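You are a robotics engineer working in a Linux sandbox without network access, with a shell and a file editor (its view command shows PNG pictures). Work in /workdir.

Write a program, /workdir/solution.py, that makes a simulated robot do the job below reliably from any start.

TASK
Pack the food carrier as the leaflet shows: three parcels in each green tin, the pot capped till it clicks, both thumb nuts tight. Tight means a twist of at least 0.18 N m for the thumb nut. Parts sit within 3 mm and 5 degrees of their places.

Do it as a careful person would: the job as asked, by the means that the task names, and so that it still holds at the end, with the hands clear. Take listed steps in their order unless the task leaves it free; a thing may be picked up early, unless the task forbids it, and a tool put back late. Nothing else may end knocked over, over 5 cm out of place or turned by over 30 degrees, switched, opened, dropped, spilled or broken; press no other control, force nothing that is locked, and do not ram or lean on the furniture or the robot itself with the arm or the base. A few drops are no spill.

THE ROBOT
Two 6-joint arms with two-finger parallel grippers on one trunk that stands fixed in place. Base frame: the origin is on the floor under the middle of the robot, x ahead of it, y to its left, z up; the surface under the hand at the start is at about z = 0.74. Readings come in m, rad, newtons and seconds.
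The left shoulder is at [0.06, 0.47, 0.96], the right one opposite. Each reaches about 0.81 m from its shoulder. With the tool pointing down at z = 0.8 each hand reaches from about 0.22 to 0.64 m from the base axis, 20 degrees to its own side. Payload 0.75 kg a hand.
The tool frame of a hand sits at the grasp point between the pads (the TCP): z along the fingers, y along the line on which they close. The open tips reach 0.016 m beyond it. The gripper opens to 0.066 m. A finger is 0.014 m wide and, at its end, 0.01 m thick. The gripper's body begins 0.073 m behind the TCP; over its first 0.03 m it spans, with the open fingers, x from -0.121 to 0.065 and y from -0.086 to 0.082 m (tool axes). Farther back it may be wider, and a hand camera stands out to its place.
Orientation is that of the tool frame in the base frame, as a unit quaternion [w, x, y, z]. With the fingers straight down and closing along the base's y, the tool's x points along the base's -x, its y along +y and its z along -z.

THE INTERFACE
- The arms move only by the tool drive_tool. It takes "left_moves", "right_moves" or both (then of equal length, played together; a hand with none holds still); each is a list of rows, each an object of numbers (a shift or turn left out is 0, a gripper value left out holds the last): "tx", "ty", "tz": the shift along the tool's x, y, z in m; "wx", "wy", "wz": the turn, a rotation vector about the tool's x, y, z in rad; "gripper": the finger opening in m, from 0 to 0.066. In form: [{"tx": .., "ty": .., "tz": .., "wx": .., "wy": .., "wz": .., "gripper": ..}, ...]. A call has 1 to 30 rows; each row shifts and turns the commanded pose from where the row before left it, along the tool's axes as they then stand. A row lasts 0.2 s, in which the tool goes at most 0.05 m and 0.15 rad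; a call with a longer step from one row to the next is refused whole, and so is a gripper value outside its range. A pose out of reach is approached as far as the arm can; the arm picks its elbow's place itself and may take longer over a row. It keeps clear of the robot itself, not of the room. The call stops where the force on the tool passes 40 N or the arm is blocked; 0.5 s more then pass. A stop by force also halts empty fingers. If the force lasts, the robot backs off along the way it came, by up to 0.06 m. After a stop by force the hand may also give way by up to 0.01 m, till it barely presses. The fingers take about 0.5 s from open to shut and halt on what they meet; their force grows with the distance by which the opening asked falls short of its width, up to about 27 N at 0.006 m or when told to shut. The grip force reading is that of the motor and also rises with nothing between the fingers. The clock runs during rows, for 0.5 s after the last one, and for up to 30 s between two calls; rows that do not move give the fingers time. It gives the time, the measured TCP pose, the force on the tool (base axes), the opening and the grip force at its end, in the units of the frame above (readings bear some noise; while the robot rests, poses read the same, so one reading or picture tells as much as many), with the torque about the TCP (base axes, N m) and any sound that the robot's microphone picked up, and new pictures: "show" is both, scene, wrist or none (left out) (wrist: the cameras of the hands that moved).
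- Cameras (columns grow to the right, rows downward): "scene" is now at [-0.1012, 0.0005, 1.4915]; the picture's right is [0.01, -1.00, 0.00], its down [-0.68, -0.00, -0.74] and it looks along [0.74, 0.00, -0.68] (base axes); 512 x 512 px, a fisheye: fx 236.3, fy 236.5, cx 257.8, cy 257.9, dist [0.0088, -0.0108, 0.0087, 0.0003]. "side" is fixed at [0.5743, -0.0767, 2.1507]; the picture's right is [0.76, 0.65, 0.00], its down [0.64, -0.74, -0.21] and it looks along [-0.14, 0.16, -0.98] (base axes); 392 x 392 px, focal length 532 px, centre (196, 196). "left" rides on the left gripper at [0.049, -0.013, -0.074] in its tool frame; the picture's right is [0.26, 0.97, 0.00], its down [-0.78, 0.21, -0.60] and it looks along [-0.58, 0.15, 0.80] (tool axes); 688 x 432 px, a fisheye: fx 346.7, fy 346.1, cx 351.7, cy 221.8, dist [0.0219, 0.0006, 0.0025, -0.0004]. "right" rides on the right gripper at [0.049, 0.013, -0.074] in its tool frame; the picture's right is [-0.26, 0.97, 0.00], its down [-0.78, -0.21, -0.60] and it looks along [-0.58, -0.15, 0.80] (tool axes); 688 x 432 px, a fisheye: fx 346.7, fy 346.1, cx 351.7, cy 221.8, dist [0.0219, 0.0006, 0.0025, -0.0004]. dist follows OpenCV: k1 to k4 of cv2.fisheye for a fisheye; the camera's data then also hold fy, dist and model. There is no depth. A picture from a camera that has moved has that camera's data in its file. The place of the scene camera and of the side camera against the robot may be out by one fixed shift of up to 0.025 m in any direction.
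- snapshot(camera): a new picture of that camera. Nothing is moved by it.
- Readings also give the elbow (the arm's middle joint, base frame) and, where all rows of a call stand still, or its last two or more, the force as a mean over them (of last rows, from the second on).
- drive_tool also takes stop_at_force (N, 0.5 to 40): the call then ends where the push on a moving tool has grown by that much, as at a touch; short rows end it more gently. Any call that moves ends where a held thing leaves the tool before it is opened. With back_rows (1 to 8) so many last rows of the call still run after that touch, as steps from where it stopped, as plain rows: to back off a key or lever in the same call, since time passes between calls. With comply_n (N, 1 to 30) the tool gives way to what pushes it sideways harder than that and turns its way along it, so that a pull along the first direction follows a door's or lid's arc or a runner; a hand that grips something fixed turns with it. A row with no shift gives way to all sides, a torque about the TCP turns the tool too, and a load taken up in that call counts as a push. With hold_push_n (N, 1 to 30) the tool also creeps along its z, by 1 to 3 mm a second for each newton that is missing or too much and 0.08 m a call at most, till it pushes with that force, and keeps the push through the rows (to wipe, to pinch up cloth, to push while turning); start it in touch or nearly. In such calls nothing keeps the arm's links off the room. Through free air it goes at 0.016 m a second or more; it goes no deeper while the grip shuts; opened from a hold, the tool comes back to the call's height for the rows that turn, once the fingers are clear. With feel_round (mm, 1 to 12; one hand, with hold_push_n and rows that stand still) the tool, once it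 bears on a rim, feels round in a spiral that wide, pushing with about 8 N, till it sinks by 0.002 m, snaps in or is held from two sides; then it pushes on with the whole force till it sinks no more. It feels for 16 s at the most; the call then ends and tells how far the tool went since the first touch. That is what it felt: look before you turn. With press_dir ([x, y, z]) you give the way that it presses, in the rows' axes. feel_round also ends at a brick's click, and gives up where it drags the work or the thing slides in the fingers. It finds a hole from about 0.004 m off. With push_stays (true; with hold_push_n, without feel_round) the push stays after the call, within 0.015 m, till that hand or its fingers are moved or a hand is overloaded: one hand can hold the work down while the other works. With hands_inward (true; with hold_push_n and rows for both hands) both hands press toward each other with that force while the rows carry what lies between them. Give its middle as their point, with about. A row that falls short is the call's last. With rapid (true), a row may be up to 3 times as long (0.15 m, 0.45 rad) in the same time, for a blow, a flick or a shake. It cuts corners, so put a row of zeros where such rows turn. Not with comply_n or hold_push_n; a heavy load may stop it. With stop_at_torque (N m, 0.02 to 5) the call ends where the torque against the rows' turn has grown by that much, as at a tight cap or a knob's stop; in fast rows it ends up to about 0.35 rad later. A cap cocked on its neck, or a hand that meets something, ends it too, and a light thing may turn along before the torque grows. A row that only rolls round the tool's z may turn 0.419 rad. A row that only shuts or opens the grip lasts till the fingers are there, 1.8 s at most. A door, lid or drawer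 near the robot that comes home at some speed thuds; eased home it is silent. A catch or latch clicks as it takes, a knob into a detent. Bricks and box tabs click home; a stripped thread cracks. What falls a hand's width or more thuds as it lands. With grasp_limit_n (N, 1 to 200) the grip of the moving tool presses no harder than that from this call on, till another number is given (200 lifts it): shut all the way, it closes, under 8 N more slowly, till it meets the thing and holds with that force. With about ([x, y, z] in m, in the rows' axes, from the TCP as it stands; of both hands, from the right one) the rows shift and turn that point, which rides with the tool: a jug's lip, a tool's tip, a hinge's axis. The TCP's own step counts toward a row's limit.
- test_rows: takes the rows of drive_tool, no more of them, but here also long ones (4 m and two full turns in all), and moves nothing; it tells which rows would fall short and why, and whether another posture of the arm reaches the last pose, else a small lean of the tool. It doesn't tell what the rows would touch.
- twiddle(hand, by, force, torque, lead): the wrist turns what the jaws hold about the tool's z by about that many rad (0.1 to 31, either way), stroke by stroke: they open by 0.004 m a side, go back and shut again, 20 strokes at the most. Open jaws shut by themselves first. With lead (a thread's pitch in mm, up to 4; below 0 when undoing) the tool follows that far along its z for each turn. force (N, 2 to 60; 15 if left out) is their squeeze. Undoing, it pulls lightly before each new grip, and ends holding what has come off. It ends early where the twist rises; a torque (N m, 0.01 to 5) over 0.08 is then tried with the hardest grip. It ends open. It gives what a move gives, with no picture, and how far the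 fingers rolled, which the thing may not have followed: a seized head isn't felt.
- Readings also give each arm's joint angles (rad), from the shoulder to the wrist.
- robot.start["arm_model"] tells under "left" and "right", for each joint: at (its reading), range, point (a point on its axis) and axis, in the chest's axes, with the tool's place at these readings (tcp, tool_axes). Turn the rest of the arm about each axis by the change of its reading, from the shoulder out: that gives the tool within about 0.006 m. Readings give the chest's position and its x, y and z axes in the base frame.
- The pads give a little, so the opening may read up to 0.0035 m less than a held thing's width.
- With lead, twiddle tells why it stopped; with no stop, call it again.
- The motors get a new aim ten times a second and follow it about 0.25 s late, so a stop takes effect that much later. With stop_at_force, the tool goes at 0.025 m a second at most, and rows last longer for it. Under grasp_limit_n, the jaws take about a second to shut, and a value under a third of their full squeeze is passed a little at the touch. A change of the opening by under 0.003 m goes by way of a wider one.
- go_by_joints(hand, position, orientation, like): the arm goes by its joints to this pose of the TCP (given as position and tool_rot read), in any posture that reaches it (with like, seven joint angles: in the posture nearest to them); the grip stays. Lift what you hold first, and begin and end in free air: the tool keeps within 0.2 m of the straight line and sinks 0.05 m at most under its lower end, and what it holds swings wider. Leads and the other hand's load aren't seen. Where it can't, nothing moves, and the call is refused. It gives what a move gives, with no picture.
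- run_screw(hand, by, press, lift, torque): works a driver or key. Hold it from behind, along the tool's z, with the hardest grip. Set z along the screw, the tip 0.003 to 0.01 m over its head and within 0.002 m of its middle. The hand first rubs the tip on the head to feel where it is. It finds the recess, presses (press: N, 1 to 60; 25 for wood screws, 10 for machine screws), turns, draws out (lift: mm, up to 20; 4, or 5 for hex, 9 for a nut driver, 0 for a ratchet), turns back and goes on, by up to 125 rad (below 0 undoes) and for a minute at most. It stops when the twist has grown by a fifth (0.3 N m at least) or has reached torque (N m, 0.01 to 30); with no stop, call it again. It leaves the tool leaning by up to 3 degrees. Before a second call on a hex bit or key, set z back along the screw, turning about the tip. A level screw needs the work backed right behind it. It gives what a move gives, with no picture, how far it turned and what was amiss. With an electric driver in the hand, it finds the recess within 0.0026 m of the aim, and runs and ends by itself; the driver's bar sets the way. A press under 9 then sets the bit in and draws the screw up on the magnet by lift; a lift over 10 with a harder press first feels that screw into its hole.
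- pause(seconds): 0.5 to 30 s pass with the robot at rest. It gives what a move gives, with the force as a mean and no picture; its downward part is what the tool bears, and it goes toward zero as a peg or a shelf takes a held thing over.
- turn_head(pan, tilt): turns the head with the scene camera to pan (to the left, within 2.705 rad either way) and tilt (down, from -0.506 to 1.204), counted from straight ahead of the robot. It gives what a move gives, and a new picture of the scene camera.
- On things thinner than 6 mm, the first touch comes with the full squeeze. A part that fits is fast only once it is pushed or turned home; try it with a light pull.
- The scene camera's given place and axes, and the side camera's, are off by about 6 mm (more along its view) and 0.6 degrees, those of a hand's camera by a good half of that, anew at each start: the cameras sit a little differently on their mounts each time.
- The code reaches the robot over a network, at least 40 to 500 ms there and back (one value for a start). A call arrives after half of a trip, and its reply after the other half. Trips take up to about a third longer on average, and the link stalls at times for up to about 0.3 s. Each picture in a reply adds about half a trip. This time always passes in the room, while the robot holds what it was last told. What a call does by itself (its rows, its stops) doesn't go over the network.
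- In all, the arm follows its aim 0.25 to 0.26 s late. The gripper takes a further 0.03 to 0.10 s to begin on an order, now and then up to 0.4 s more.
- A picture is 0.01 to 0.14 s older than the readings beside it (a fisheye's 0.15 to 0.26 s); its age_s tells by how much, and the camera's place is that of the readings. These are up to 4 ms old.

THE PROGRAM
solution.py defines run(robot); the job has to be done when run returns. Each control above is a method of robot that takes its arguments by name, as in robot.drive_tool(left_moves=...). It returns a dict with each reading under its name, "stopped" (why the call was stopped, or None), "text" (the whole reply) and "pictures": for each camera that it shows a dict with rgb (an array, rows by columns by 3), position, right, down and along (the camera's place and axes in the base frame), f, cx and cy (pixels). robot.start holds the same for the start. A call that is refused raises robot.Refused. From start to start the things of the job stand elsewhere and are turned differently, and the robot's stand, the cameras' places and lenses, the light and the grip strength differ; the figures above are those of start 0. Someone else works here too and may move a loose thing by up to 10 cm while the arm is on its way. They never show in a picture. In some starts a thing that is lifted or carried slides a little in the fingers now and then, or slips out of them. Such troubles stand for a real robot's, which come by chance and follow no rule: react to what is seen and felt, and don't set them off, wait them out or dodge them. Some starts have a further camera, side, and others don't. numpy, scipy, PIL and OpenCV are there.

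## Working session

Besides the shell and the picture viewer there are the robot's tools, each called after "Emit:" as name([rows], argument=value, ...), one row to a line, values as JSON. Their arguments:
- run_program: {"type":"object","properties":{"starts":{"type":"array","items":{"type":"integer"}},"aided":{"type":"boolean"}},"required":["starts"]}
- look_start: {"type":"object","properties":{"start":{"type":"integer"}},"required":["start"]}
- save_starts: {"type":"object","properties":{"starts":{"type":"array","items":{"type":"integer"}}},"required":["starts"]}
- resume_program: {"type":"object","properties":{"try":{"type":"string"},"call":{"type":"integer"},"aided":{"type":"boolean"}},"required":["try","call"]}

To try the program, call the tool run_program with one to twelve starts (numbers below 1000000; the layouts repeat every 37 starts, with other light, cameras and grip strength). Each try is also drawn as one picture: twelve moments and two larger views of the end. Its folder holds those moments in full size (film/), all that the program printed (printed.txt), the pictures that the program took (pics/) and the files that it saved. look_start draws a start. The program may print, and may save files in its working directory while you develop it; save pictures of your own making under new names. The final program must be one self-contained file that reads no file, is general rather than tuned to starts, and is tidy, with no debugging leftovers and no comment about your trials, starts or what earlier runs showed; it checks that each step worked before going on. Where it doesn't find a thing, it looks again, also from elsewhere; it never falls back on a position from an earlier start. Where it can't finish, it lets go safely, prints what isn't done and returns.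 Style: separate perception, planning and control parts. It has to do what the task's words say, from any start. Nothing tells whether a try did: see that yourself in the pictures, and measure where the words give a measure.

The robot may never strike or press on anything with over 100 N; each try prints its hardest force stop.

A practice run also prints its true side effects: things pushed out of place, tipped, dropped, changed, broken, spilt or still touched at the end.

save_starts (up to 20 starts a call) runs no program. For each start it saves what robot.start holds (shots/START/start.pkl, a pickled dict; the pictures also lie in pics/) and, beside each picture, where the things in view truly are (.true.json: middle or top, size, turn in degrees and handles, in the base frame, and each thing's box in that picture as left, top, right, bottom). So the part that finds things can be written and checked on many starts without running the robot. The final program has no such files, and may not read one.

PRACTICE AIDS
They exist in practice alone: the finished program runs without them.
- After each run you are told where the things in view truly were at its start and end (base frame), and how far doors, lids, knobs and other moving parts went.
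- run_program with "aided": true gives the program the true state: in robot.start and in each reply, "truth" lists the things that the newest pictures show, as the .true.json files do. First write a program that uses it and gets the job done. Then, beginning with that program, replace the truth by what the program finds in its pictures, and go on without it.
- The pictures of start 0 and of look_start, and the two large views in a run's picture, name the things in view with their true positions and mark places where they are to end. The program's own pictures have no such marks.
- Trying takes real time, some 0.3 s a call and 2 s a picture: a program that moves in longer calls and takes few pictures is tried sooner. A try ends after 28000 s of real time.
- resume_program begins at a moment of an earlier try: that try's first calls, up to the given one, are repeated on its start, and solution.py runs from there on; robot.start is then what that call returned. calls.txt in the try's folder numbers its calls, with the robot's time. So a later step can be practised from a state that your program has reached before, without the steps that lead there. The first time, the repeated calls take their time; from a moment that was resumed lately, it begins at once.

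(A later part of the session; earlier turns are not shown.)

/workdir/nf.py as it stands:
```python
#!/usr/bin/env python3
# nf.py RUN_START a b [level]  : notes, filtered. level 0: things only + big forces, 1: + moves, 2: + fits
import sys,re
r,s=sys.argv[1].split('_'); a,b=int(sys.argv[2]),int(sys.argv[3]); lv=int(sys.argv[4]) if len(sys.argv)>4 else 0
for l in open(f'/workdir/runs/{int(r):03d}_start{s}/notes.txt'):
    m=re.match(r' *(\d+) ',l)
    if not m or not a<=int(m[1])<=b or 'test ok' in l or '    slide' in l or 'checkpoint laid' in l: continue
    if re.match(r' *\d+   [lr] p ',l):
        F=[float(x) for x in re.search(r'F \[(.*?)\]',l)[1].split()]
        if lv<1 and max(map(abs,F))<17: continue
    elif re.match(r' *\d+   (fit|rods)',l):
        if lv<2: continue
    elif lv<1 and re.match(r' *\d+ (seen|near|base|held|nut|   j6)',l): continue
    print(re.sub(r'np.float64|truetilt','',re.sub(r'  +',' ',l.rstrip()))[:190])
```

Emit:
run_program(starts=[223,225,241,243,252,257,242,248,246,231], aided=true)

```text
start 223: the program ran to its end; ended at 796 s after 479 calls; force stops 0; side effects: none; picture: runs/031_start223/film.png
truly, at the start (base frame, m): carrier frame middle [0.27, 0.296, 0.809], turned -98.0 degrees; ribbed tin middle [0.274, 0.513, 0.759], turned -99.0 degrees; steamed leaf parcel middle [0.226, 0.088, 0.753], turned -84.0 degrees; steamed leaf parcel middle [0.286, 0.091, 0.753], turned -91.0 degrees; steamed leaf parcel middle [0.335, 0.073, 0.753], turned -88.0 degrees; ribbed tin middle [0.48, 0.566, 0.759], turned -14.0 degrees; steamed leaf parcel middle [0.231, -0.006, 0.753], turned -90.0 degrees; steamed leaf parcel middle [0.291, -0.002, 0.753], turned -83.0 degrees; steamed leaf parcel middle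 [0.569, -0.091, 0.749], turned -132.0 degrees; sauce tin middle [0.443, 0.334, 0.759], turned -89.0 degrees; chilli paste pot middle [0.354, -0.235, 0.753], turned 172.0 degrees; carrier lid middle [0.479, 0.059, 0.762], turned -90.0 degrees; pot cap middle [0.317, -0.147, 0.745], turned -98.0 degrees; thumb nut middle [0.444, -0.081, 0.748], turned -121.0 degrees; thumb nut middle [0.518, -0.171, 0.748], turned -75.0 degrees; parcel tray middle [0.288, 0.044, 0.745], turned -87.0 degrees
truly, at the end (base frame, m): carrier frame middle [0.268, 0.295, 0.809], turned -99.0 degrees; ribbed tin middle [0.268, 0.295, 0.766], turned -99.0 degrees; steamed leaf parcel middle [0.226, 0.088, 0.753], turned -84.0 degrees; steamed leaf parcel middle [0.268, 0.295, 0.76], turned 81.0 degrees; steamed leaf parcel middle [0.302, 0.291, 0.76], turned -99.0 degrees; ribbed tin middle [0.268, 0.295, 0.804], turned 81.0 degrees; steamed leaf parcel middle [0.234, 0.301, 0.798], turned -99.0 degrees; steamed leaf parcel middle [0.234, 0.301, 0.76], turned 82.0 degrees; steamed leaf parcel middle [0.268, 0.295, 0.798], turned -99.0 degrees; sauce tin middle [0.443, 0.334, 0.759], turned -89.0 degrees; chilli paste pot middle [0.354, -0.235, 0.753], turned 172.0 degrees; carrier lid middle [0.479, 0.059, 0.762], turned -90.0 degrees; pot cap middle [0.317, -0.147, 0.745], turned -98.0 degrees; thumb nut middle [0.444, -0.081, 0.748], turned -121.0 degrees; thumb nut middle [0.518, -0.171, 0.748], turned -75.0 degrees; press leg middle [0.454, -0.375, 0.79], turned -90.0 degrees
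Stopped, since the left arm cannot go there. Not done: a parcel in its third lane, the yellow tin, the pot, the cap, the lid, the first thumb nut, a look at the carrier, the second thumb nut, tightening the first nut, tightening the second nut.

start 225: the program ran to its end; ended at 2523 s after 2046 calls; force stops 0; side effects: none; picture: runs/031_start225/film.png
truly, at the start (base frame, m): carrier frame middle [0.258, 0.284, 0.809], turned -85.0 degrees; ribbed tin middle [0.282, 0.504, 0.759], turned -96.0 degrees; steamed leaf parcel middle [0.218, 0.088, 0.753], turned -87.0 degrees; steamed leaf parcel middle [0.278, 0.087, 0.753], turned -94.0 degrees; steamed leaf parcel middle [0.338, 0.087, 0.753], turned -88.0 degrees; ribbed tin middle [0.495, 0.557, 0.759], turned -25.0 degrees; steamed leaf parcel middle [0.569, -0.108, 0.749], turned 34.0 degrees; steamed leaf parcel middle [0.295, 0.001, 0.753], turned -36.0 degrees; steamed leaf parcel middle [0.277, -0.094, 0.749], turned -33.0 degrees; sauce tin middle [0.461, 0.332, 0.759], turned 92.0 degrees; chilli paste pot middle [0.267, -0.263, 0.753], turned -135.0 degrees; carrier lid middle [0.465, 0.056, 0.762], turned -94.0 degrees; pot cap middle [0.42, -0.156, 0.745], turned -152.0 degrees; thumb nut middle [0.453, -0.231, 0.748], turned 7.0 degrees; thumb nut middle [0.64, -0.061, 0.748], turned 112.0 degrees; parcel tray middle [0.278, 0.04, 0.745], turned -90.0 degrees
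truly, at the end (base frame, m): carrier frame middle [0.259, 0.284, 0.809], turned -85.0 degrees; ribbed tin middle [0.26, 0.283, 0.766], turned -85.0 degrees; steamed leaf parcel middle [0.218, 0.087, 0.753], turned -87.0 degrees; steamed leaf parcel middle [0.261, 0.282, 0.76], turned -86.0 degrees; steamed leaf parcel middle [0.294, 0.285, 0.76], turned -85.0 degrees; ribbed tin middle [0.495, 0.557, 0.759], turned -25.0 degrees; steamed leaf parcel middle [0.569, -0.108, 0.749], turned 34.0 degrees; steamed leaf parcel middle [0.276, 0.043, 0.753], turned -34.0 degrees; steamed leaf parcel middle [0.277, -0.094, 0.749], turned -33.0 degrees; sauce tin middle [0.461, 0.332, 0.759], turned 92.0 degrees; chilli paste pot middle [0.267, -0.263, 0.753], turned -135.0 degrees; carrier lid middle [0.465, 0.056, 0.762], turned -94.0 degrees; pot cap middle [0.42, -0.156, 0.745], turned -152.0 degrees; thumb nut middle [0.453, -0.231, 0.748], turned 7.0 degrees; thumb nut middle [0.64, -0.061, 0.748], turned 112.0 degrees; press cradle middle [0.3, -0.39, 0.748], turned -90.0 degrees
Stopped, since the parcel is out of reach. Not done: a parcel in its third lane, the second green tin, a parcel in its middle lane, a parcel in its second lane, a parcel in its third lane, the yellow tin, the pot, the cap, the lid, the first thumb nut, a look at the carrier, the second thumb nut, tightening the first nut, tightening the second nut.

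start 241: the program ran to its end; ended at 2154 s after 2014 calls; force stops 0; side effects: none; picture: runs/031_start241/film.png
truly, at the start (base frame, m): carrier frame middle [0.258, 0.231, 0.809], turned -90.0 degrees; ribbed tin middle [0.279, 0.512, 0.759], turned -90.0 degrees; steamed leaf parcel middle [0.23, 0.04, 0.753], turned -92.0 degrees; steamed leaf parcel middle [0.29, 0.035, 0.753], turned -99.0 degrees; steamed leaf parcel middle [0.569, -0.181, 0.749], turned 152.0 degrees; ribbed tin middle [0.511, 0.507, 0.759], turned 49.0 degrees; steamed leaf parcel middle [0.222, -0.054, 0.753], turned -98.0 degrees; steamed leaf parcel middle [0.341, -0.066, 0.753], turned 95.0 degrees; steamed leaf parcel middle [0.462, -0.193, 0.749], turned 75.0 degrees; sauce tin middle [0.436, 0.238, 0.759], turned -85.0 degrees; chilli paste pot middle [0.229, -0.26, 0.753], turned -151.0 degrees; carrier lid middle [0.477, 0.025, 0.762], turned -95.0 degrees; pot cap middle [0.291, -0.175, 0.745], turned -15.0 degrees; thumb nut middle [0.486, -0.274, 0.748], turned -143.0 degrees; thumb nut middle [0.37, -0.183, 0.748], turned 114.0 degrees; parcel tray middle [0.286, -0.012, 0.745], turned -95.0 degrees
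truly, at the end (base frame, m): carrier frame middle [0.259, 0.231, 0.809], turned -90.0 degrees; ribbed tin middle [0.26, 0.231, 0.766], turned -90.0 degrees; steamed leaf parcel middle [0.229, 0.037, 0.753], turned -91.0 degrees; steamed leaf parcel middle [0.259, 0.23, 0.76], turned -92.0 degrees; steamed leaf parcel middle [0.569, -0.181, 0.749], turned 152.0 degrees; ribbed tin middle [0.511, 0.507, 0.759], turned 49.0 degrees; steamed leaf parcel middle [0.222, -0.057, 0.753], turned -97.0 degrees; steamed leaf parcel middle [0.293, 0.231, 0.76], turned 90.0 degrees; steamed leaf parcel middle [0.284, -0.035, 0.753], turned -136.0 degrees; sauce tin middle [0.436, 0.238, 0.759], turned -85.0 degrees; chilli paste pot middle [0.229, -0.26, 0.753], turned -151.0 degrees; carrier lid middle [0.477, 0.025, 0.762], turned -95.0 degrees; pot cap middle [0.291, -0.175, 0.745], turned -15.0 degrees; thumb nut middle [0.486, -0.274, 0.748], turned -143.0 degrees; thumb nut middle [0.37, -0.183, 0.748], turned 114.0 degrees; press leg middle [0.454, -0.425, 0.79], turned -90.0 degrees
Stopped, since the parcel is out of reach. Not done: a parcel in its third lane, the second green tin, a parcel in its middle lane, a parcel in its second lane, a parcel in its third lane, the yellow tin, the pot, the cap, the lid, the first thumb nut, a look at the carrier, the second thumb nut, tightening the first nut, tightening the second nut.

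start 243: the program ran to its end; ended at 1506 s after 892 calls; force stops 0; side effects: none; picture: runs/031_start243/film.png
truly, at the start (base frame, m): carrier frame middle [0.278, 0.19, 0.809], turned -88.0 degrees; ribbed tin middle [0.317, 0.499, 0.759], turned 107.0 degrees; steamed leaf parcel middle [0.236, 0.019, 0.753], turned -84.0 degrees; steamed leaf parcel middle [0.295, 0.023, 0.753], turned -91.0 degrees; steamed leaf parcel middle [0.355, 0.026, 0.753], turned -85.0 degrees; ribbed tin middle [0.563, 0.522, 0.759], turned 85.0 degrees; steamed leaf parcel middle [0.241, -0.075, 0.753], turned -90.0 degrees; steamed leaf parcel middle [0.469, -0.178, 0.749], turned -86.0 degrees; steamed leaf parcel middle [0.361, -0.068, 0.753], turned -89.0 degrees; sauce tin middle [0.46, 0.236, 0.759], turned -93.0 degrees; chilli paste pot middle [0.315, -0.305, 0.753], turned 149.0 degrees; carrier lid middle [0.486, 0.025, 0.762], turned -90.0 degrees; pot cap middle [0.257, -0.179, 0.745], turned -16.0 degrees; thumb nut middle [0.558, -0.244, 0.748], turned -49.0 degrees; thumb nut middle [0.544, -0.135, 0.748], turned -4.0 degrees; parcel tray middle [0.298, -0.024, 0.745], turned -87.0 degrees
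truly, at the end (base frame, m): carrier frame middle [0.275, 0.192, 0.809], turned -88.0 degrees; ribbed tin middle [0.274, 0.193, 0.766], turned 92.0 degrees; steamed leaf parcel middle [0.242, 0.191, 0.798], turned -87.0 degrees; steamed leaf parcel middle [0.275, 0.194, 0.76], turned -87.0 degrees; steamed leaf parcel middle [0.308, 0.194, 0.76], turned -87.0 degrees; ribbed tin middle [0.276, 0.192, 0.804], turned 92.0 degrees; steamed leaf parcel middle [0.31, 0.192, 0.798], turned 92.0 degrees; steamed leaf parcel middle [0.276, 0.192, 0.798], turned 93.0 degrees; steamed leaf parcel middle [0.24, 0.192, 0.76], turned -87.0 degrees; sauce tin middle [0.275, 0.193, 0.842], turned -88.0 degrees; chilli paste pot middle [0.275, 0.193, 0.84], turned 56.0 degrees; carrier lid middle [0.276, 0.192, 0.883], turned -88.0 degrees; pot cap middle [0.275, 0.193, 0.851], turned -45.0 degrees; thumb nut middle [0.272, 0.271, 0.874], turned -161.0 degrees; thumb nut middle [0.278, 0.113, 0.874], turned -138.0 degrees; press cradle middle [0.3, -0.44, 0.748], turned -90.0 degrees
The carrier is packed: the cap has clicked and both thumb nuts are tight.

start 252: the program ran to its end; ended at 672 s after 421 calls; force stops 0; side effects: none; picture: runs/031_start252/film.png
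truly, at the start (base frame, m): carrier frame middle [0.297, 0.274, 0.809], turned -99.0 degrees; ribbed tin middle [0.301, 0.518, 0.759], turned 93.0 degrees; steamed leaf parcel middle [0.314, 0.098, 0.753], turned 56.0 degrees; steamed leaf parcel middle [0.3, -0.139, 0.749], turned 99.0 degrees; steamed leaf parcel middle [0.443, -0.067, 0.749], turned 156.0 degrees; ribbed tin middle [0.507, 0.55, 0.759], turned 40.0 degrees; steamed leaf parcel middle [0.226, -0.02, 0.753], turned -88.0 degrees; steamed leaf parcel middle [0.333, -0.026, 0.753], turned -146.0 degrees; steamed leaf parcel middle [0.556, -0.102, 0.749], turned -127.0 degrees; sauce tin middle [0.464, 0.295, 0.759], turned -90.0 degrees; chilli paste pot middle [0.227, -0.182, 0.753], turned -98.0 degrees; carrier lid middle [0.466, 0.072, 0.762], turned -90.0 degrees; pot cap middle [0.413, -0.23, 0.745], turned -66.0 degrees; thumb nut middle [0.382, -0.148, 0.748], turned 79.0 degrees; thumb nut middle [0.492, -0.228, 0.748], turned 107.0 degrees; parcel tray middle [0.282, 0.032, 0.745], turned -85.0 degrees
truly, at the end (base frame, m): carrier frame middle [0.296, 0.274, 0.809], turned -99.0 degrees; ribbed tin middle [0.295, 0.274, 0.766], turned 81.0 degrees; steamed leaf parcel middle [0.295, 0.274, 0.76], turned 81.0 degrees; steamed leaf parcel middle [0.297, 0.274, 0.798], turned -98.0 degrees; steamed leaf parcel middle [0.262, 0.279, 0.76], turned 81.0 degrees; ribbed tin middle [0.297, 0.274, 0.804], turned 81.0 degrees; steamed leaf parcel middle [0.226, -0.019, 0.753], turned -87.0 degrees; steamed leaf parcel middle [0.33, 0.269, 0.76], turned -99.0 degrees; steamed leaf parcel middle [0.331, 0.269, 0.798], turned 82.0 degrees; sauce tin middle [0.464, 0.295, 0.759], turned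 -90.0 degrees; chilli paste pot middle [0.227, -0.182, 0.753], turned -98.0 degrees; carrier lid middle [0.466, 0.072, 0.762], turned -90.0 degrees; pot cap middle [0.413, -0.23, 0.745], turned -66.0 degrees; thumb nut middle [0.382, -0.148, 0.748], turned 79.0 degrees; thumb nut middle [0.492, -0.228, 0.748], turned 107.0 degrees; press cradle middle [0.3, -0.39, 0.748], turned -90.0 degrees
Stopped, since the right arm cannot go there. Not done: a parcel in its third lane, the yellow tin, the pot, the cap, the lid, the first thumb nut, a look at the carrier, the second thumb nut, tightening the first nut, tightening the second nut.

start 257: the program ran to its end; ended at 713 s after 430 calls; force stops 0; side effects: none; picture: runs/031_start257/film.png
truly, at the start (base frame, m): carrier frame middle [0.271, 0.261, 0.809], turned -99.0 degrees; ribbed tin middle [0.292, 0.493, 0.759], turned -104.0 degrees; steamed leaf parcel middle [0.276, -0.035, 0.753], turned -89.0 degrees; steamed leaf parcel middle [0.271, 0.083, 0.753], turned 91.0 degrees; steamed leaf parcel middle [0.351, 0.061, 0.753], turned -95.0 degrees; ribbed tin middle [0.54, 0.515, 0.759], turned -101.0 degrees; steamed leaf parcel middle [0.221, -0.018, 0.753], turned -100.0 degrees; steamed leaf parcel middle [0.578, -0.25, 0.749], turned -22.0 degrees; steamed leaf parcel middle [0.416, -0.167, 0.749], turned -134.0 degrees; sauce tin middle [0.465, 0.287, 0.759], turned -87.0 degrees; chilli paste pot middle [0.425, -0.277, 0.753], turned 91.0 degrees; carrier lid middle [0.479, 0.026, 0.762], turned -90.0 degrees; pot cap middle [0.268, -0.234, 0.745], turned -139.0 degrees; thumb nut middle [0.584, -0.117, 0.748], turned 83.0 degrees; thumb nut middle [0.323, -0.148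, 0.748], turned -31.0 degrees; parcel tray middle [0.286, 0.021, 0.745], turned -97.0 degrees
truly, at the end (base frame, m): carrier frame middle [0.27, 0.261, 0.809], turned -99.0 degrees; ribbed tin middle [0.269, 0.261, 0.766], turned -99.0 degrees; steamed leaf parcel middle [0.236, 0.268, 0.76], turned -98.0 degrees; steamed leaf parcel middle [0.269, 0.261, 0.76], turned 80.0 degrees; steamed leaf parcel middle [0.303, 0.255, 0.76], turned 81.0 degrees; ribbed tin middle [0.269, 0.261, 0.804], turned 81.0 degrees; steamed leaf parcel middle [0.221, -0.018, 0.753], turned -100.0 degrees; steamed leaf parcel middle [0.235, 0.267, 0.798], turned -99.0 degrees; steamed leaf parcel middle [0.27, 0.261, 0.798], turned 80.0 degrees; sauce tin middle [0.465, 0.287, 0.759], turned -87.0 degrees; chilli paste pot middle [0.425, -0.277, 0.753], turned 91.0 degrees; carrier lid middle [0.479, 0.026, 0.762], turned -90.0 degrees; pot cap middle [0.268, -0.234, 0.745], turned -139.0 degrees; thumb nut middle [0.584, -0.117, 0.748], turned 83.0 degrees; thumb nut middle [0.323, -0.148, 0.748], turned -31.0 degrees; press leg middle [0.454, -0.425, 0.79], turned -90.0 degrees
Stopped, since the left arm cannot go there. Not done: a parcel in its third lane, the yellow tin, the pot, the cap, the lid, the first thumb nut, a look at the carrier, the second thumb nut, tightening the first nut, tightening the second nut.

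start 242: the program ran to its end; ended at 2065 s after 1036 calls; force stops 0; side effects: none; picture: runs/031_start242/film.png
truly, at the start (base frame, m): carrier frame middle [0.305, 0.246, 0.809], turned -90.0 degrees; ribbed tin middle [0.273, 0.473, 0.759], turned -76.0 degrees; steamed leaf parcel middle [0.236, 0.074, 0.753], turned -86.0 degrees; steamed leaf parcel middle [0.333, 0.066, 0.753], turned -72.0 degrees; steamed leaf parcel middle [0.606, -0.197, 0.749], turned -155.0 degrees; ribbed tin middle [0.512, 0.522, 0.759], turned 74.0 degrees; steamed leaf parcel middle [0.238, -0.02, 0.753], turned -92.0 degrees; steamed leaf parcel middle [0.298, -0.019, 0.753], turned -85.0 degrees; steamed leaf parcel middle [0.518, -0.108, 0.749], turned -38.0 degrees; sauce tin middle [0.464, 0.245, 0.759], turned -90.0 degrees; chilli paste pot middle [0.32, -0.191, 0.753], turned 133.0 degrees; carrier lid middle [0.483, 0.034, 0.762], turned -90.0 degrees; pot cap middle [0.419, -0.248, 0.745], turned 97.0 degrees; thumb nut middle [0.372, -0.126, 0.748], turned -85.0 degrees; thumb nut middle [0.215, -0.299, 0.748], turned 13.0 degrees; parcel tray middle [0.297, 0.028, 0.745], turned -89.0 degrees
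truly, at the end (base frame, m): carrier frame middle [0.302, 0.245, 0.809], turned -91.0 degrees; ribbed tin middle [0.301, 0.245, 0.766], turned -91.0 degrees; steamed leaf parcel middle [0.268, 0.247, 0.798], turned -91.0 degrees; steamed leaf parcel middle [0.301, 0.244, 0.76], turned -91.0 degrees; steamed leaf parcel middle [0.303, 0.244, 0.798], turned -90.0 degrees; ribbed tin middle [0.303, 0.245, 0.804], turned -91.0 degrees; steamed leaf parcel middle [0.338, 0.244, 0.798], turned -91.0 degrees; steamed leaf parcel middle [0.336, 0.243, 0.76], turned -92.0 degrees; steamed leaf parcel middle [0.268, 0.246, 0.76], turned -91.0 degrees; sauce tin middle [0.303, 0.245, 0.842], turned -91.0 degrees; chilli paste pot middle [0.304, 0.245, 0.84], turned -4.0 degrees; carrier lid middle [0.303, 0.245, 0.883], turned -91.0 degrees; pot cap middle [0.304, 0.245, 0.851], turned -9.0 degrees; thumb nut middle [0.3, 0.166, 0.874], turned -59.0 degrees; thumb nut middle [0.304, 0.324, 0.874], turned 121.0 degrees; press leg middle [0.454, -0.425, 0.79], turned -90.0 degrees
The carrier is packed: the cap has clicked and both thumb nuts are tight.

start 248: the program ran to its end; ended at 835 s after 503 calls; force stops 0; side effects: none; picture: runs/031_start248/film.png
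truly, at the start (base frame, m): carrier frame middle [0.297, 0.254, 0.809], turned -81.0 degrees; ribbed tin middle [0.265, 0.47, 0.759], turned -81.0 degrees; steamed leaf parcel middle [0.228, 0.006, 0.753], turned -81.0 degrees; steamed leaf parcel middle [0.287, 0.013, 0.753], turned -88.0 degrees; steamed leaf parcel middle [0.45, -0.125, 0.749], turned -172.0 degrees; ribbed tin middle [0.521, 0.507, 0.759], turned -83.0 degrees; steamed leaf parcel middle [0.238, -0.087, 0.753], turned -87.0 degrees; steamed leaf parcel middle [0.349, 0.014, 0.753], turned 121.0 degrees; steamed leaf parcel middle [0.333, -0.086, 0.753], turned -25.0 degrees; sauce tin middle [0.464, 0.245, 0.759], turned -90.0 degrees; chilli paste pot middle [0.388, -0.211, 0.753], turned -97.0 degrees; carrier lid middle [0.486, 0.025, 0.762], turned -90.0 degrees; pot cap middle [0.408, -0.3, 0.745], turned 118.0 degrees; thumb nut middle [0.307, 0.107, 0.748], turned 88.0 degrees; thumb nut middle [0.471, -0.201, 0.748], turned 53.0 degrees; parcel tray middle [0.292, -0.034, 0.745], turned -84.0 degrees
truly, at the end (base frame, m): carrier frame middle [0.297, 0.254, 0.809], turned -81.0 degrees; ribbed tin middle [0.296, 0.253, 0.766], turned -81.0 degrees; steamed leaf parcel middle [0.228, 0.006, 0.753], turned -81.0 degrees; steamed leaf parcel middle [0.296, 0.253, 0.76], turned -81.0 degrees; steamed leaf parcel middle [0.299, 0.252, 0.798], turned 100.0 degrees; ribbed tin middle [0.298, 0.253, 0.804], turned -81.0 degrees; steamed leaf parcel middle [0.332, 0.259, 0.798], turned -81.0 degrees; steamed leaf parcel middle [0.332, 0.258, 0.76], turned 101.0 degrees; steamed leaf parcel middle [0.263, 0.247, 0.76], turned 100.0 degrees; sauce tin middle [0.464, 0.245, 0.759],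 turned -90.0 degrees; chilli paste pot middle [0.388, -0.211, 0.753], turned -97.0 degrees; carrier lid middle [0.486, 0.025, 0.762], turned -90.0 degrees; pot cap middle [0.408, -0.3, 0.745], turned 118.0 degrees; thumb nut middle [0.307, 0.107, 0.748], turned 88.0 degrees; thumb nut middle [0.471, -0.201, 0.748], turned 53.0 degrees; press leg middle [0.454, -0.425, 0.79], turned -90.0 degrees
Stopped, since the left arm cannot go there. Not done: a parcel in its third lane, the yellow tin, the pot, the cap, the lid, the first thumb nut, a look at the carrier, the second thumb nut, tightening the first nut, tightening the second nut.

start 246: the program ran to its end; ended at 1698 s after 872 calls; force stops 0; side effects: none; picture: runs/031_start246/film.png
truly, at the start (base frame, m): carrier frame middle [0.286, 0.211, 0.809], turned -101.0 degrees; ribbed tin middle [0.275, 0.484, 0.759], turned -88.0 degrees; steamed leaf parcel middle [0.261, 0.042, 0.753], turned -138.0 degrees; steamed leaf parcel middle [0.238, -0.256, 0.749], turned -27.0 degrees; steamed leaf parcel middle [0.353, -0.065, 0.753], turned -94.0 degrees; ribbed tin middle [0.496, 0.514, 0.759], turned -30.0 degrees; steamed leaf parcel middle [0.326, -0.311, 0.749], turned -66.0 degrees; steamed leaf parcel middle [0.266, -0.058, 0.753], turned -154.0 degrees; steamed leaf parcel middle [0.621, -0.184, 0.749], turned 88.0 degrees; sauce tin middle [0.46, 0.258, 0.759], turned -92.0 degrees; chilli paste pot middle [0.51, -0.307, 0.753], turned -87.0 degrees; carrier lid middle [0.481, 0.016, 0.762], turned -91.0 degrees; pot cap middle [0.345, -0.196, 0.745], turned 33.0 degrees; thumb nut middle [0.596, -0.083, 0.748], turned -157.0 degrees; thumb nut middle [0.431, -0.146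, 0.748], turned -31.0 degrees; parcel tray middle [0.299, -0.02, 0.745], turned -90.0 degrees
truly, at the end (base frame, m): carrier frame middle [0.28, 0.211, 0.809], turned -102.0 degrees; ribbed tin middle [0.279, 0.211, 0.766], turned -102.0 degrees; steamed leaf parcel middle [0.278, 0.21, 0.76], turned -103.0 degrees; steamed leaf parcel middle [0.314, 0.204, 0.798], turned -102.0 degrees; steamed leaf parcel middle [0.245, 0.218, 0.76], turned -103.0 degrees; ribbed tin middle [0.281, 0.211, 0.804], turned 78.0 degrees; steamed leaf parcel middle [0.247, 0.218, 0.798], turned 78.0 degrees; steamed leaf parcel middle [0.313, 0.203, 0.76], turned -102.0 degrees; steamed leaf parcel middle [0.281, 0.211, 0.798], turned 77.0 degrees; sauce tin middle [0.28, 0.211, 0.842], turned 78.0 degrees; carrier lid middle [0.28, 0.211, 0.883], turned -102.0 degrees; pot cap middle [0.282, 0.211, 0.851], turned -158.0 degrees; thumb nut middle [0.296, 0.288, 0.874], turned -148.0 degrees; thumb nut middle [0.263, 0.134, 0.874], turned 133.0 degrees; press cradle middle [0.3, -0.44, 0.748], turned -90.0 degrees; press leg middle [0.454, -0.425, 0.79], turned -90.0 degrees
The carrier is packed: the cap has clicked and both thumb nuts are tight.

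start 231: the program ran to its end; ended at 1686 s after 929 calls; force stops 0; side effects: none; picture: runs/031_start231/film.png
truly, at the start (base frame, m): carrier frame middle [0.325, 0.107, 0.809], turned -85.0 degrees; ribbed tin middle [0.321, 0.347, 0.759], turned -84.0 degrees; steamed leaf parcel middle [0.289, -0.107, 0.753], turned -86.0 degrees; steamed leaf parcel middle [0.349, -0.106, 0.753], turned -93.0 degrees; steamed leaf parcel middle [0.409, -0.105, 0.753], turned -87.0 degrees; ribbed tin middle [0.59, 0.413, 0.759], turned -139.0 degrees; steamed leaf parcel middle [0.452, -0.322, 0.749], turned 90.0 degrees; steamed leaf parcel middle [0.322, -0.216, 0.753], turned -28.0 degrees; steamed leaf parcel middle [0.41, -0.199, 0.753], turned -91.0 degrees; sauce tin middle [0.494, 0.197, 0.759], turned -90.0 degrees; chilli paste pot middle [0.285, -0.317, 0.753], turned 48.0 degrees; carrier lid middle [0.536, -0.075, 0.762], turned -90.0 degrees; pot cap middle [0.67, -0.258, 0.745], turned 84.0 degrees; thumb nut middle [0.529, -0.196, 0.748], turned 63.0 degrees; thumb nut middle [0.384, -0.39, 0.748], turned 157.0 degrees; parcel tray middle [0.349, -0.153, 0.745], turned -89.0 degrees
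truly, at the end (base frame, m): carrier frame middle [0.319, 0.114, 0.809], turned -80.0 degrees; ribbed tin middle [0.32, 0.114, 0.766], turned 100.0 degrees; steamed leaf parcel middle [0.321, 0.114, 0.76], turned 100.0 degrees; steamed leaf parcel middle [0.355, 0.118, 0.76], turned 98.0 degrees; steamed leaf parcel middle [0.286, 0.108, 0.76], turned -81.0 degrees; ribbed tin middle [0.319, 0.113, 0.804], turned -80.0 degrees; steamed leaf parcel middle [0.286, 0.107, 0.798], turned 100.0 degrees; steamed leaf parcel middle [0.353, 0.117, 0.798], turned -81.0 degrees; steamed leaf parcel middle [0.32, 0.111, 0.798], turned 99.0 degrees; sauce tin middle [0.32, 0.113, 0.842], turned 100.0 degrees; chilli paste pot middle [0.32, 0.113, 0.84], turned -78.0 degrees; carrier lid middle [0.319, 0.113, 0.883], turned -80.0 degrees; pot cap middle [0.32, 0.113, 0.851], turned 110.0 degrees; thumb nut middle [0.333, 0.036, 0.874], turned -41.0 degrees; thumb nut middle [0.306, 0.192, 0.874], turned 11.0 degrees; flower stamp middle [0.294, 0.645, 0.748], turned -90.0 degrees
The carrier is packed: the cap has clicked and both thumb nuts are tight.
```

```bash
cd /workdir; ./sm.py 31
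```

```text
== 031_start223 480 calls; pulls 8 slides 1 rethread -2
    297 TROUBLE the left arm cannot go there
    313 TROUBLE the left arm cannot go there
    329 TROUBLE the left arm cannot go there
    349 TROUBLE the left arm cannot go there
    369 TROUBLE the left arm cannot go there
    455 TROUBLE the left arm cannot go there
    475 TROUBLE the left arm cannot go there
    frame moved 2mm -1deg; 211.2 0.0 1.6 0.8 0.8 0.0
== 031_start225 2047 calls; pulls 35 slides 35 rethread -3
    404 TROUBLE the parcel is out of reach
    676 TROUBLE the parcel is out of reach
    947 TROUBLE the parcel is out of reach
    1218 TROUBLE the parcel is out of reach
    1489 TROUBLE the parcel is out of reach
    1766 TROUBLE the parcel is out of reach
    2042 TROUBLE the parcel is out of reach
    frame moved 1mm 0deg; 639.5 651.8 510.7 523.7 1.4 1.4
== 031_start231 930 calls; pulls 0 slides 0 rethread 0
     87 TROUBLE the parcel is not where it was
    frame moved 9mm 5deg; 1.0 2.1 0.5 1.5 2.1 2.2
== 031_start241 2015 calls; pulls 33 slides 33 rethread -3
    373 TROUBLE the parcel is out of reach
    645 TROUBLE the parcel is out of reach
    921 TROUBLE the parcel is out of reach
    1194 TROUBLE the parcel is out of reach
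    1467 TROUBLE the parcel is out of reach
    1737 TROUBLE the parcel is out of reach
    2010 TROUBLE the parcel is out of reach
    frame moved 1mm 0deg; 665.8 543.1 626.3 577.6 1.4 2.0
== 031_start242 1037 calls; pulls 7 slides 8 rethread 0
    753 TROUBLE the thumb nut is out of reach
    frame moved 3mm -1deg; 1.0 1.4 2.0 1.4 1.0 0.4
== 031_start243 893 calls; pulls 1 slides 1 rethread 0
    222 TROUBLE the green tin has slipped out of the fingers
    frame moved 4mm 0deg; 1.4 1.0 1.0 1.0 1.6 0.0
== 031_start246 873 calls; pulls 1 slides 1 rethread 0
    144 TROUBLE the parcel has slipped out of the fingers
    frame moved 6mm -1deg; 1.4 0.4 0.8 1.3 0.4 0.0
== 031_start248 504 calls; pulls 8 slides 1 rethread -2
    114 TROUBLE the parcel is not where it was
    335 TROUBLE the left arm cannot go there
    361 TROUBLE the left arm cannot go there
    395 TROUBLE the left arm cannot go there
    423 TROUBLE the left arm cannot go there
    447 TROUBLE the left arm cannot go there
    473 TROUBLE the left arm cannot go there
    499 TROUBLE the left arm cannot go there
    frame moved 0mm 0deg; 243.8 0.0 1.5 1.7 1.4 0.8
== 031_start252 422 calls; pulls 7 slides 0 rethread -2
     62 TROUBLE the green tin has slipped out of the fingers
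    325 TROUBLE the right arm cannot go there
    343 TROUBLE the right arm cannot go there
    361 TROUBLE the right arm cannot go there
    375 TROUBLE the right arm cannot go there
    389 TROUBLE the right arm cannot go there
    403 TROUBLE the right arm cannot go there
    417 TROUBLE the right arm cannot go there
    frame moved 1mm 0deg; 300.5 0.0 1.6 0.6 0.0 0.7
== 031_start257 431 calls; pulls 7 slides 0 rethread -2
    311 TROUBLE the left arm cannot go there
    330 TROUBLE the left arm cannot go there
    349 TROUBLE the left arm cannot go there
    368 TROUBLE the left arm cannot go there
    387 TROUBLE the left arm cannot go there
    406 TROUBLE the left arm cannot go there
    425 TROUBLE the left arm cannot go there
    frame moved 1mm 0deg; 283.1 2.2 0.0 0.8 0.8 1.0
```

```bash
cd /workdir && ./nf.py 31_257 298 312 2 | cut -c1-330; echo; ./nf.py 31_252 314 326 2 | cut -c1-300; echo; grep -n " pull " runs/031_start225/notes.txt | head -2;  ./nf.py 31_225 130 175 2 | cut -c1-170 | head -40
```

```text
298 l p [286.9 262.7 944.8] e [ 0.2 -0.7 -0. -0.2 0.1 -0.1] F [0.3 0. 3.7] w 66.00
299 fit green tin [-0.9 0.3 -0. -0. 0. -0.1] support 0.80 1.00
299 frame frame [267.7 260.9 739.5] yaw 80.8 tilt 0.1 err [-2.2 -0.1 -0.5] yaw -0.2  0
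299 fit parcel [ 0.3 0.5 0. -0. -0. -0.3] support 0.94 0.95
299 packed parcel [233.6 266.6 789.9] yaw 80.7 tilt 0.1 err [-1.4 -0.4 0.4] yaw -0.3  0 [ 1.1 0.2 0.1 -0. -0. -0.1]
299 == checkpoint step 8 t cpu 80.06
301 l p [ 329.6 499.5 1027. ] e [-0.4 -0.5 -3. -0.8 0.3 -0.2] F [ 2.4 -0.3 4.8] w 66.00
303 pull parcel left [52. 30. 0.] 10.47
305 r p [ 300.3 -350.4 1029.6] e [ 0.3 -0.4 -0.4 -0.3 0.1 -0.1] F [0.5 1.4 4.1] w 40.10
307 l p [243.3 12.6 843.4] e [ 5. 4.1 -7.1 1.4 -0.7 0.2] F [-0.4 0.6 3.4] w 66.00
308 l p [243.3 12.7 842.9] e [ 5. 4.2 -7.6 1.5 -0.7 0.3] F [-1.1 3.1 3.8] w 66.00
309 fit parcel [ 1.1 -1.2 -0.1 0. -0. -0.2] support 1.00 1.00
309 seen parcel [219.5 -19.2 743.9] yaw 80.5 tilt 0.0 err [-1.5 -1.2 -0.6] yaw 0.5  0
310 test left hand would fall short: row 12, 13, 14 (row 12: the arm would meet the robot's body; short by 0.016 m and 0.0 rad; no clear posture reaches the last pose from here)
311 test left hand would fall short: row 29, 30 (row 29: the arm would meet the robot's body; short by 0.029 m and 0.0 rad; no clear posture reaches the last pose from here)
311 TROUBLE the left arm cannot go there
312 l p [243. 12.8 842.6] e [-0.3 0.1 -0.3 0. 0. -0. ] F [-1.7 3.6 3.3] w 66.00

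315 l p [316.5 280. 944.4] e [ 0.1 -0.9 1.1 0.1 -0. -0. ] F [0.7 0.2 5.3] w 66.10
316 fit green tin [ 1.2 -0.7 0. -0. -0. 0. ] support 0.80 0.99
316 frame frame [298. 276.7 739.6] yaw 81.6 tilt 0.1 err [ 2.1 2.7 -0.4] yaw 0.6  0
316 fit parcel [ 0.7 -0.6 0.1 0. -0. 0.4] support 0.80 0.98
316 packed parcel [331.8 271.9 789.7] yaw -98.0 tilt 0.1 err [0.8 3. 0.2] yaw -0.0  0 [-0.5 0.1 0.1 0. -0. 0.3]
316 == checkpoint step 8 t cpu 85.96
318 l p [ 328.4 500.3 1028.1] e [-1.6 0.3 -1.9 -0.8 0.1 0.1] F [0.4 0.1 5.1] w 66.10
320 pull parcel right [40. 0. 0.] 10.83
322 r p [242.6 -54.1 850.8] e [ 1.7 -2.5 -4.3 -1.1 -0.4 0.2] F [0.1 2.2 4.5] w 66.00
323 fit parcel [ 0.1 0.3 -0.2 -0. -0. 0.2] support 1.00 1.00
323 seen parcel [228.1 -17.2 743.8] yaw 92.8 tilt 0.0 err [ 2.1 1.9 -0.7] yaw -0.2  0
324 test right hand would fall short: row 10 (row 10: the arm would meet the robot's body; short by 0.004 m and 0.0 rad; no clear posture reaches the last pose from here; it does with the to
325 test right hand would fall short: row 30 (row 30: the arm would meet the robot's body; short by 0.006 m and 0.0 rad; no clear posture reaches the last pose from here; it does with the to
325 TROUBLE the right arm cannot go there
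326 r p [242.6 -54.4 850.5] e [-0. -0.3 -0.3 -0. 0. -0. ] F [0.7 1.4 4. ] w 66.00

306:179 pull parcel left [ 2.5 39.9  0. ] None
360:229 pull parcel left [-21.7  33.6   0. ] None
130 l p [398.1 182.2 796.3] e [-0.4 -0.4 -1.1 0. 0.2 -0.4] F [ 2.2 -2.5 -7.3] w 28.00
131 fit parcel [-0.7 0.4 0.3 0.2 -0. 0.3] support 0.80 1.00
131 fit parcel [-0.7 0.3 0.5 0.1 0. 0.4] support 0.77 0.96
131 fit parcel [-0.7 0.3 0.5 0.3 0. 0.4] support 0.78 0.98
131 fit parcel [-0.7 0.3 0.5 0.4 0.2 0.3] support 0.73 0.92
131 held parcel [395.3 180.9 776.3] yaw -148.2 tilt 0.2 err [ 0.3 -1.1 0.8] yaw -0.2  0
133 l p [295. 281.7 816.6] e [ 0.5 0.3 0.1 -0.3 -0.1 -0.3] F [ 1.1 -1.6 5.6] w 28.00
134 fit parcel [-0. 0.1 0.1 -0.1 0. 0. ] support 0.75 0.98
134 fit parcel [-0. 0.1 0.2 -0.1 0.1 -0. ] support 0.73 0.96
134 fit parcel [-0. 0.2 0.2 -0.2 0.4 0. ] support 0.75 0.98
134 fit parcel [-0. 0.2 0.3 -0.1 0.4 0.1] support 0.77 1.00
134 held parcel [295. 284.7 796.7] yaw 94.6 tilt 0.5 err [ 2. -0.2 1.2] yaw -0.4  0
134 fit green tin [ 0.1 0.5 -0.1 0. -0. 0. ] support 0.23 0.75
134 base green tin [259.8 281.9 747. ] yaw 94.9 tilt 0.2 err [ 1.8 -1. 0. ] yaw -0.1  0
135 l p [295.1 281.4 796.5] e [ 0.4 -0.3 0.6 -0.2 0.2 0.5] F [ 2.5 -1.4 4.8] w 28.00
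136 fit parcel [ 0. -0.1 0.1 -0. -0. -0.1] support 0.67 0.93
136 fit parcel [-0. -0.1 0.1 0.1 0. -0.1] support 0.72 1.00
136 fit parcel [-0. -0. 0.2 0.2 0. -0.2] support 0.69 0.96
136 fit parcel [-0. -0. 0.2 0.1 -0.2 -0.1] support 0.72 1.00
136 held parcel [295. 284.4 776.6] yaw 95.2 tilt 0.4 err [ 1. -0.5 1.1] yaw 0.2  0
136 fit green tin [-0.2 0. -0. 0. -0. -0. ] support 0.34 0.86
136 base green tin [259.5 282. 747. ] yaw 94.9 tilt 0.2 err [ 1.6 -1. -0. ] yaw -0.1  0
137 l p [294.4 282. 792. ] e [-0. 0.2 0.2 0.2 0. -0. ] F [ 1.4 -0.5 5.9] w 28.00
138 l p [294.7 281.1 785.4] e [ 0.2 -0.8 -0.1 0. -0.1 0. ] F [ 1.8 -1.6 4.7] w 28.00
139 l p [293.3 281. 785.3] e [-1.2 -0.8 -0.2 -0. 0.2 -0.1] F [-0.4 -0.3 0.4] w 32.20
140 l p [294.2 281.7 830.4] e [ 0.9 0.7 0.1 -0. -0.3 -0.1] F [-1.8 0.1 -7.8] w 32.20
142 l p [274.1 292.8 939.3] e [-0.6 0.4 -0.8 -0.1 -0.3 -0.2] F [ 0.9 -0.8 5.2] w 65.80
143 fit green tin [ 1. -0.3 -0.1 0. -0. -0.3] support 0.82 0.97
143 frame frame [260.2 282.5 739.6] yaw 94.5 tilt 0.1 err [ 1.2 -1.6 -0.4] yaw -0.5  0
143 fit parcel [ 0.7 -1.5 0.1 0. -0. 0.1] support 0.86 0.98
143 packed parcel [295.1 283.4 751.5] yaw 95.0 tilt 0.2 err [ 1.1 -1.6 -0. ] yaw -0.0  0 [-0.4 -1.1 0.2 0. 0. 0.4]
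143 == checkpoint step 4 t cpu 60.73
145 test left hand would fall short: row 22, 23, 24 (row 22: the arm would meet the robot's body; short by 0.015 m and 0.0 rad; no clear posture reaches the last pose fro
146 test left hand would fall short: row 28, 29, 30 (row 28: the arm would meet the robot's body; short by 0.018 m and 0.0 rad; no clear posture reaches the last pose fro
148 test left hand would fall short: row 22, 23, 24 (row 22: the arm would meet the robot's body; short by 0.015 m and 0.0 rad; no clear posture reaches the last pose fro
149 test left hand would fall short: row 28, 29, 30 (row 28: the arm would meet the robot's body; short by 0.019 m and 0.0 rad; no clear posture reaches the last pose fro
151 test left hand would fall short: row 22, 23, 24 (row 22: the arm would meet the robot's body; short by 0.015 m and 0.0 rad; no clear posture reaches the last pose fro
152 test left hand would fall short: row 28, 29, 30 (row 28: the arm would meet the robot's body; short by 0.018 m and 0.0 rad; no clear posture reaches the last pose fro
154 test left hand would fall short: row 22, 23, 24 (row 22: the arm would meet the robot's body; short by 0.016 m and 0.0 rad; no clear posture reaches the last pose fro
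155 test left hand would fall short: row 28, 29, 30 (row 28: the arm would meet the robot's body; short by 0.02 m and 0.0 rad; no clear posture reaches the last pose from
```

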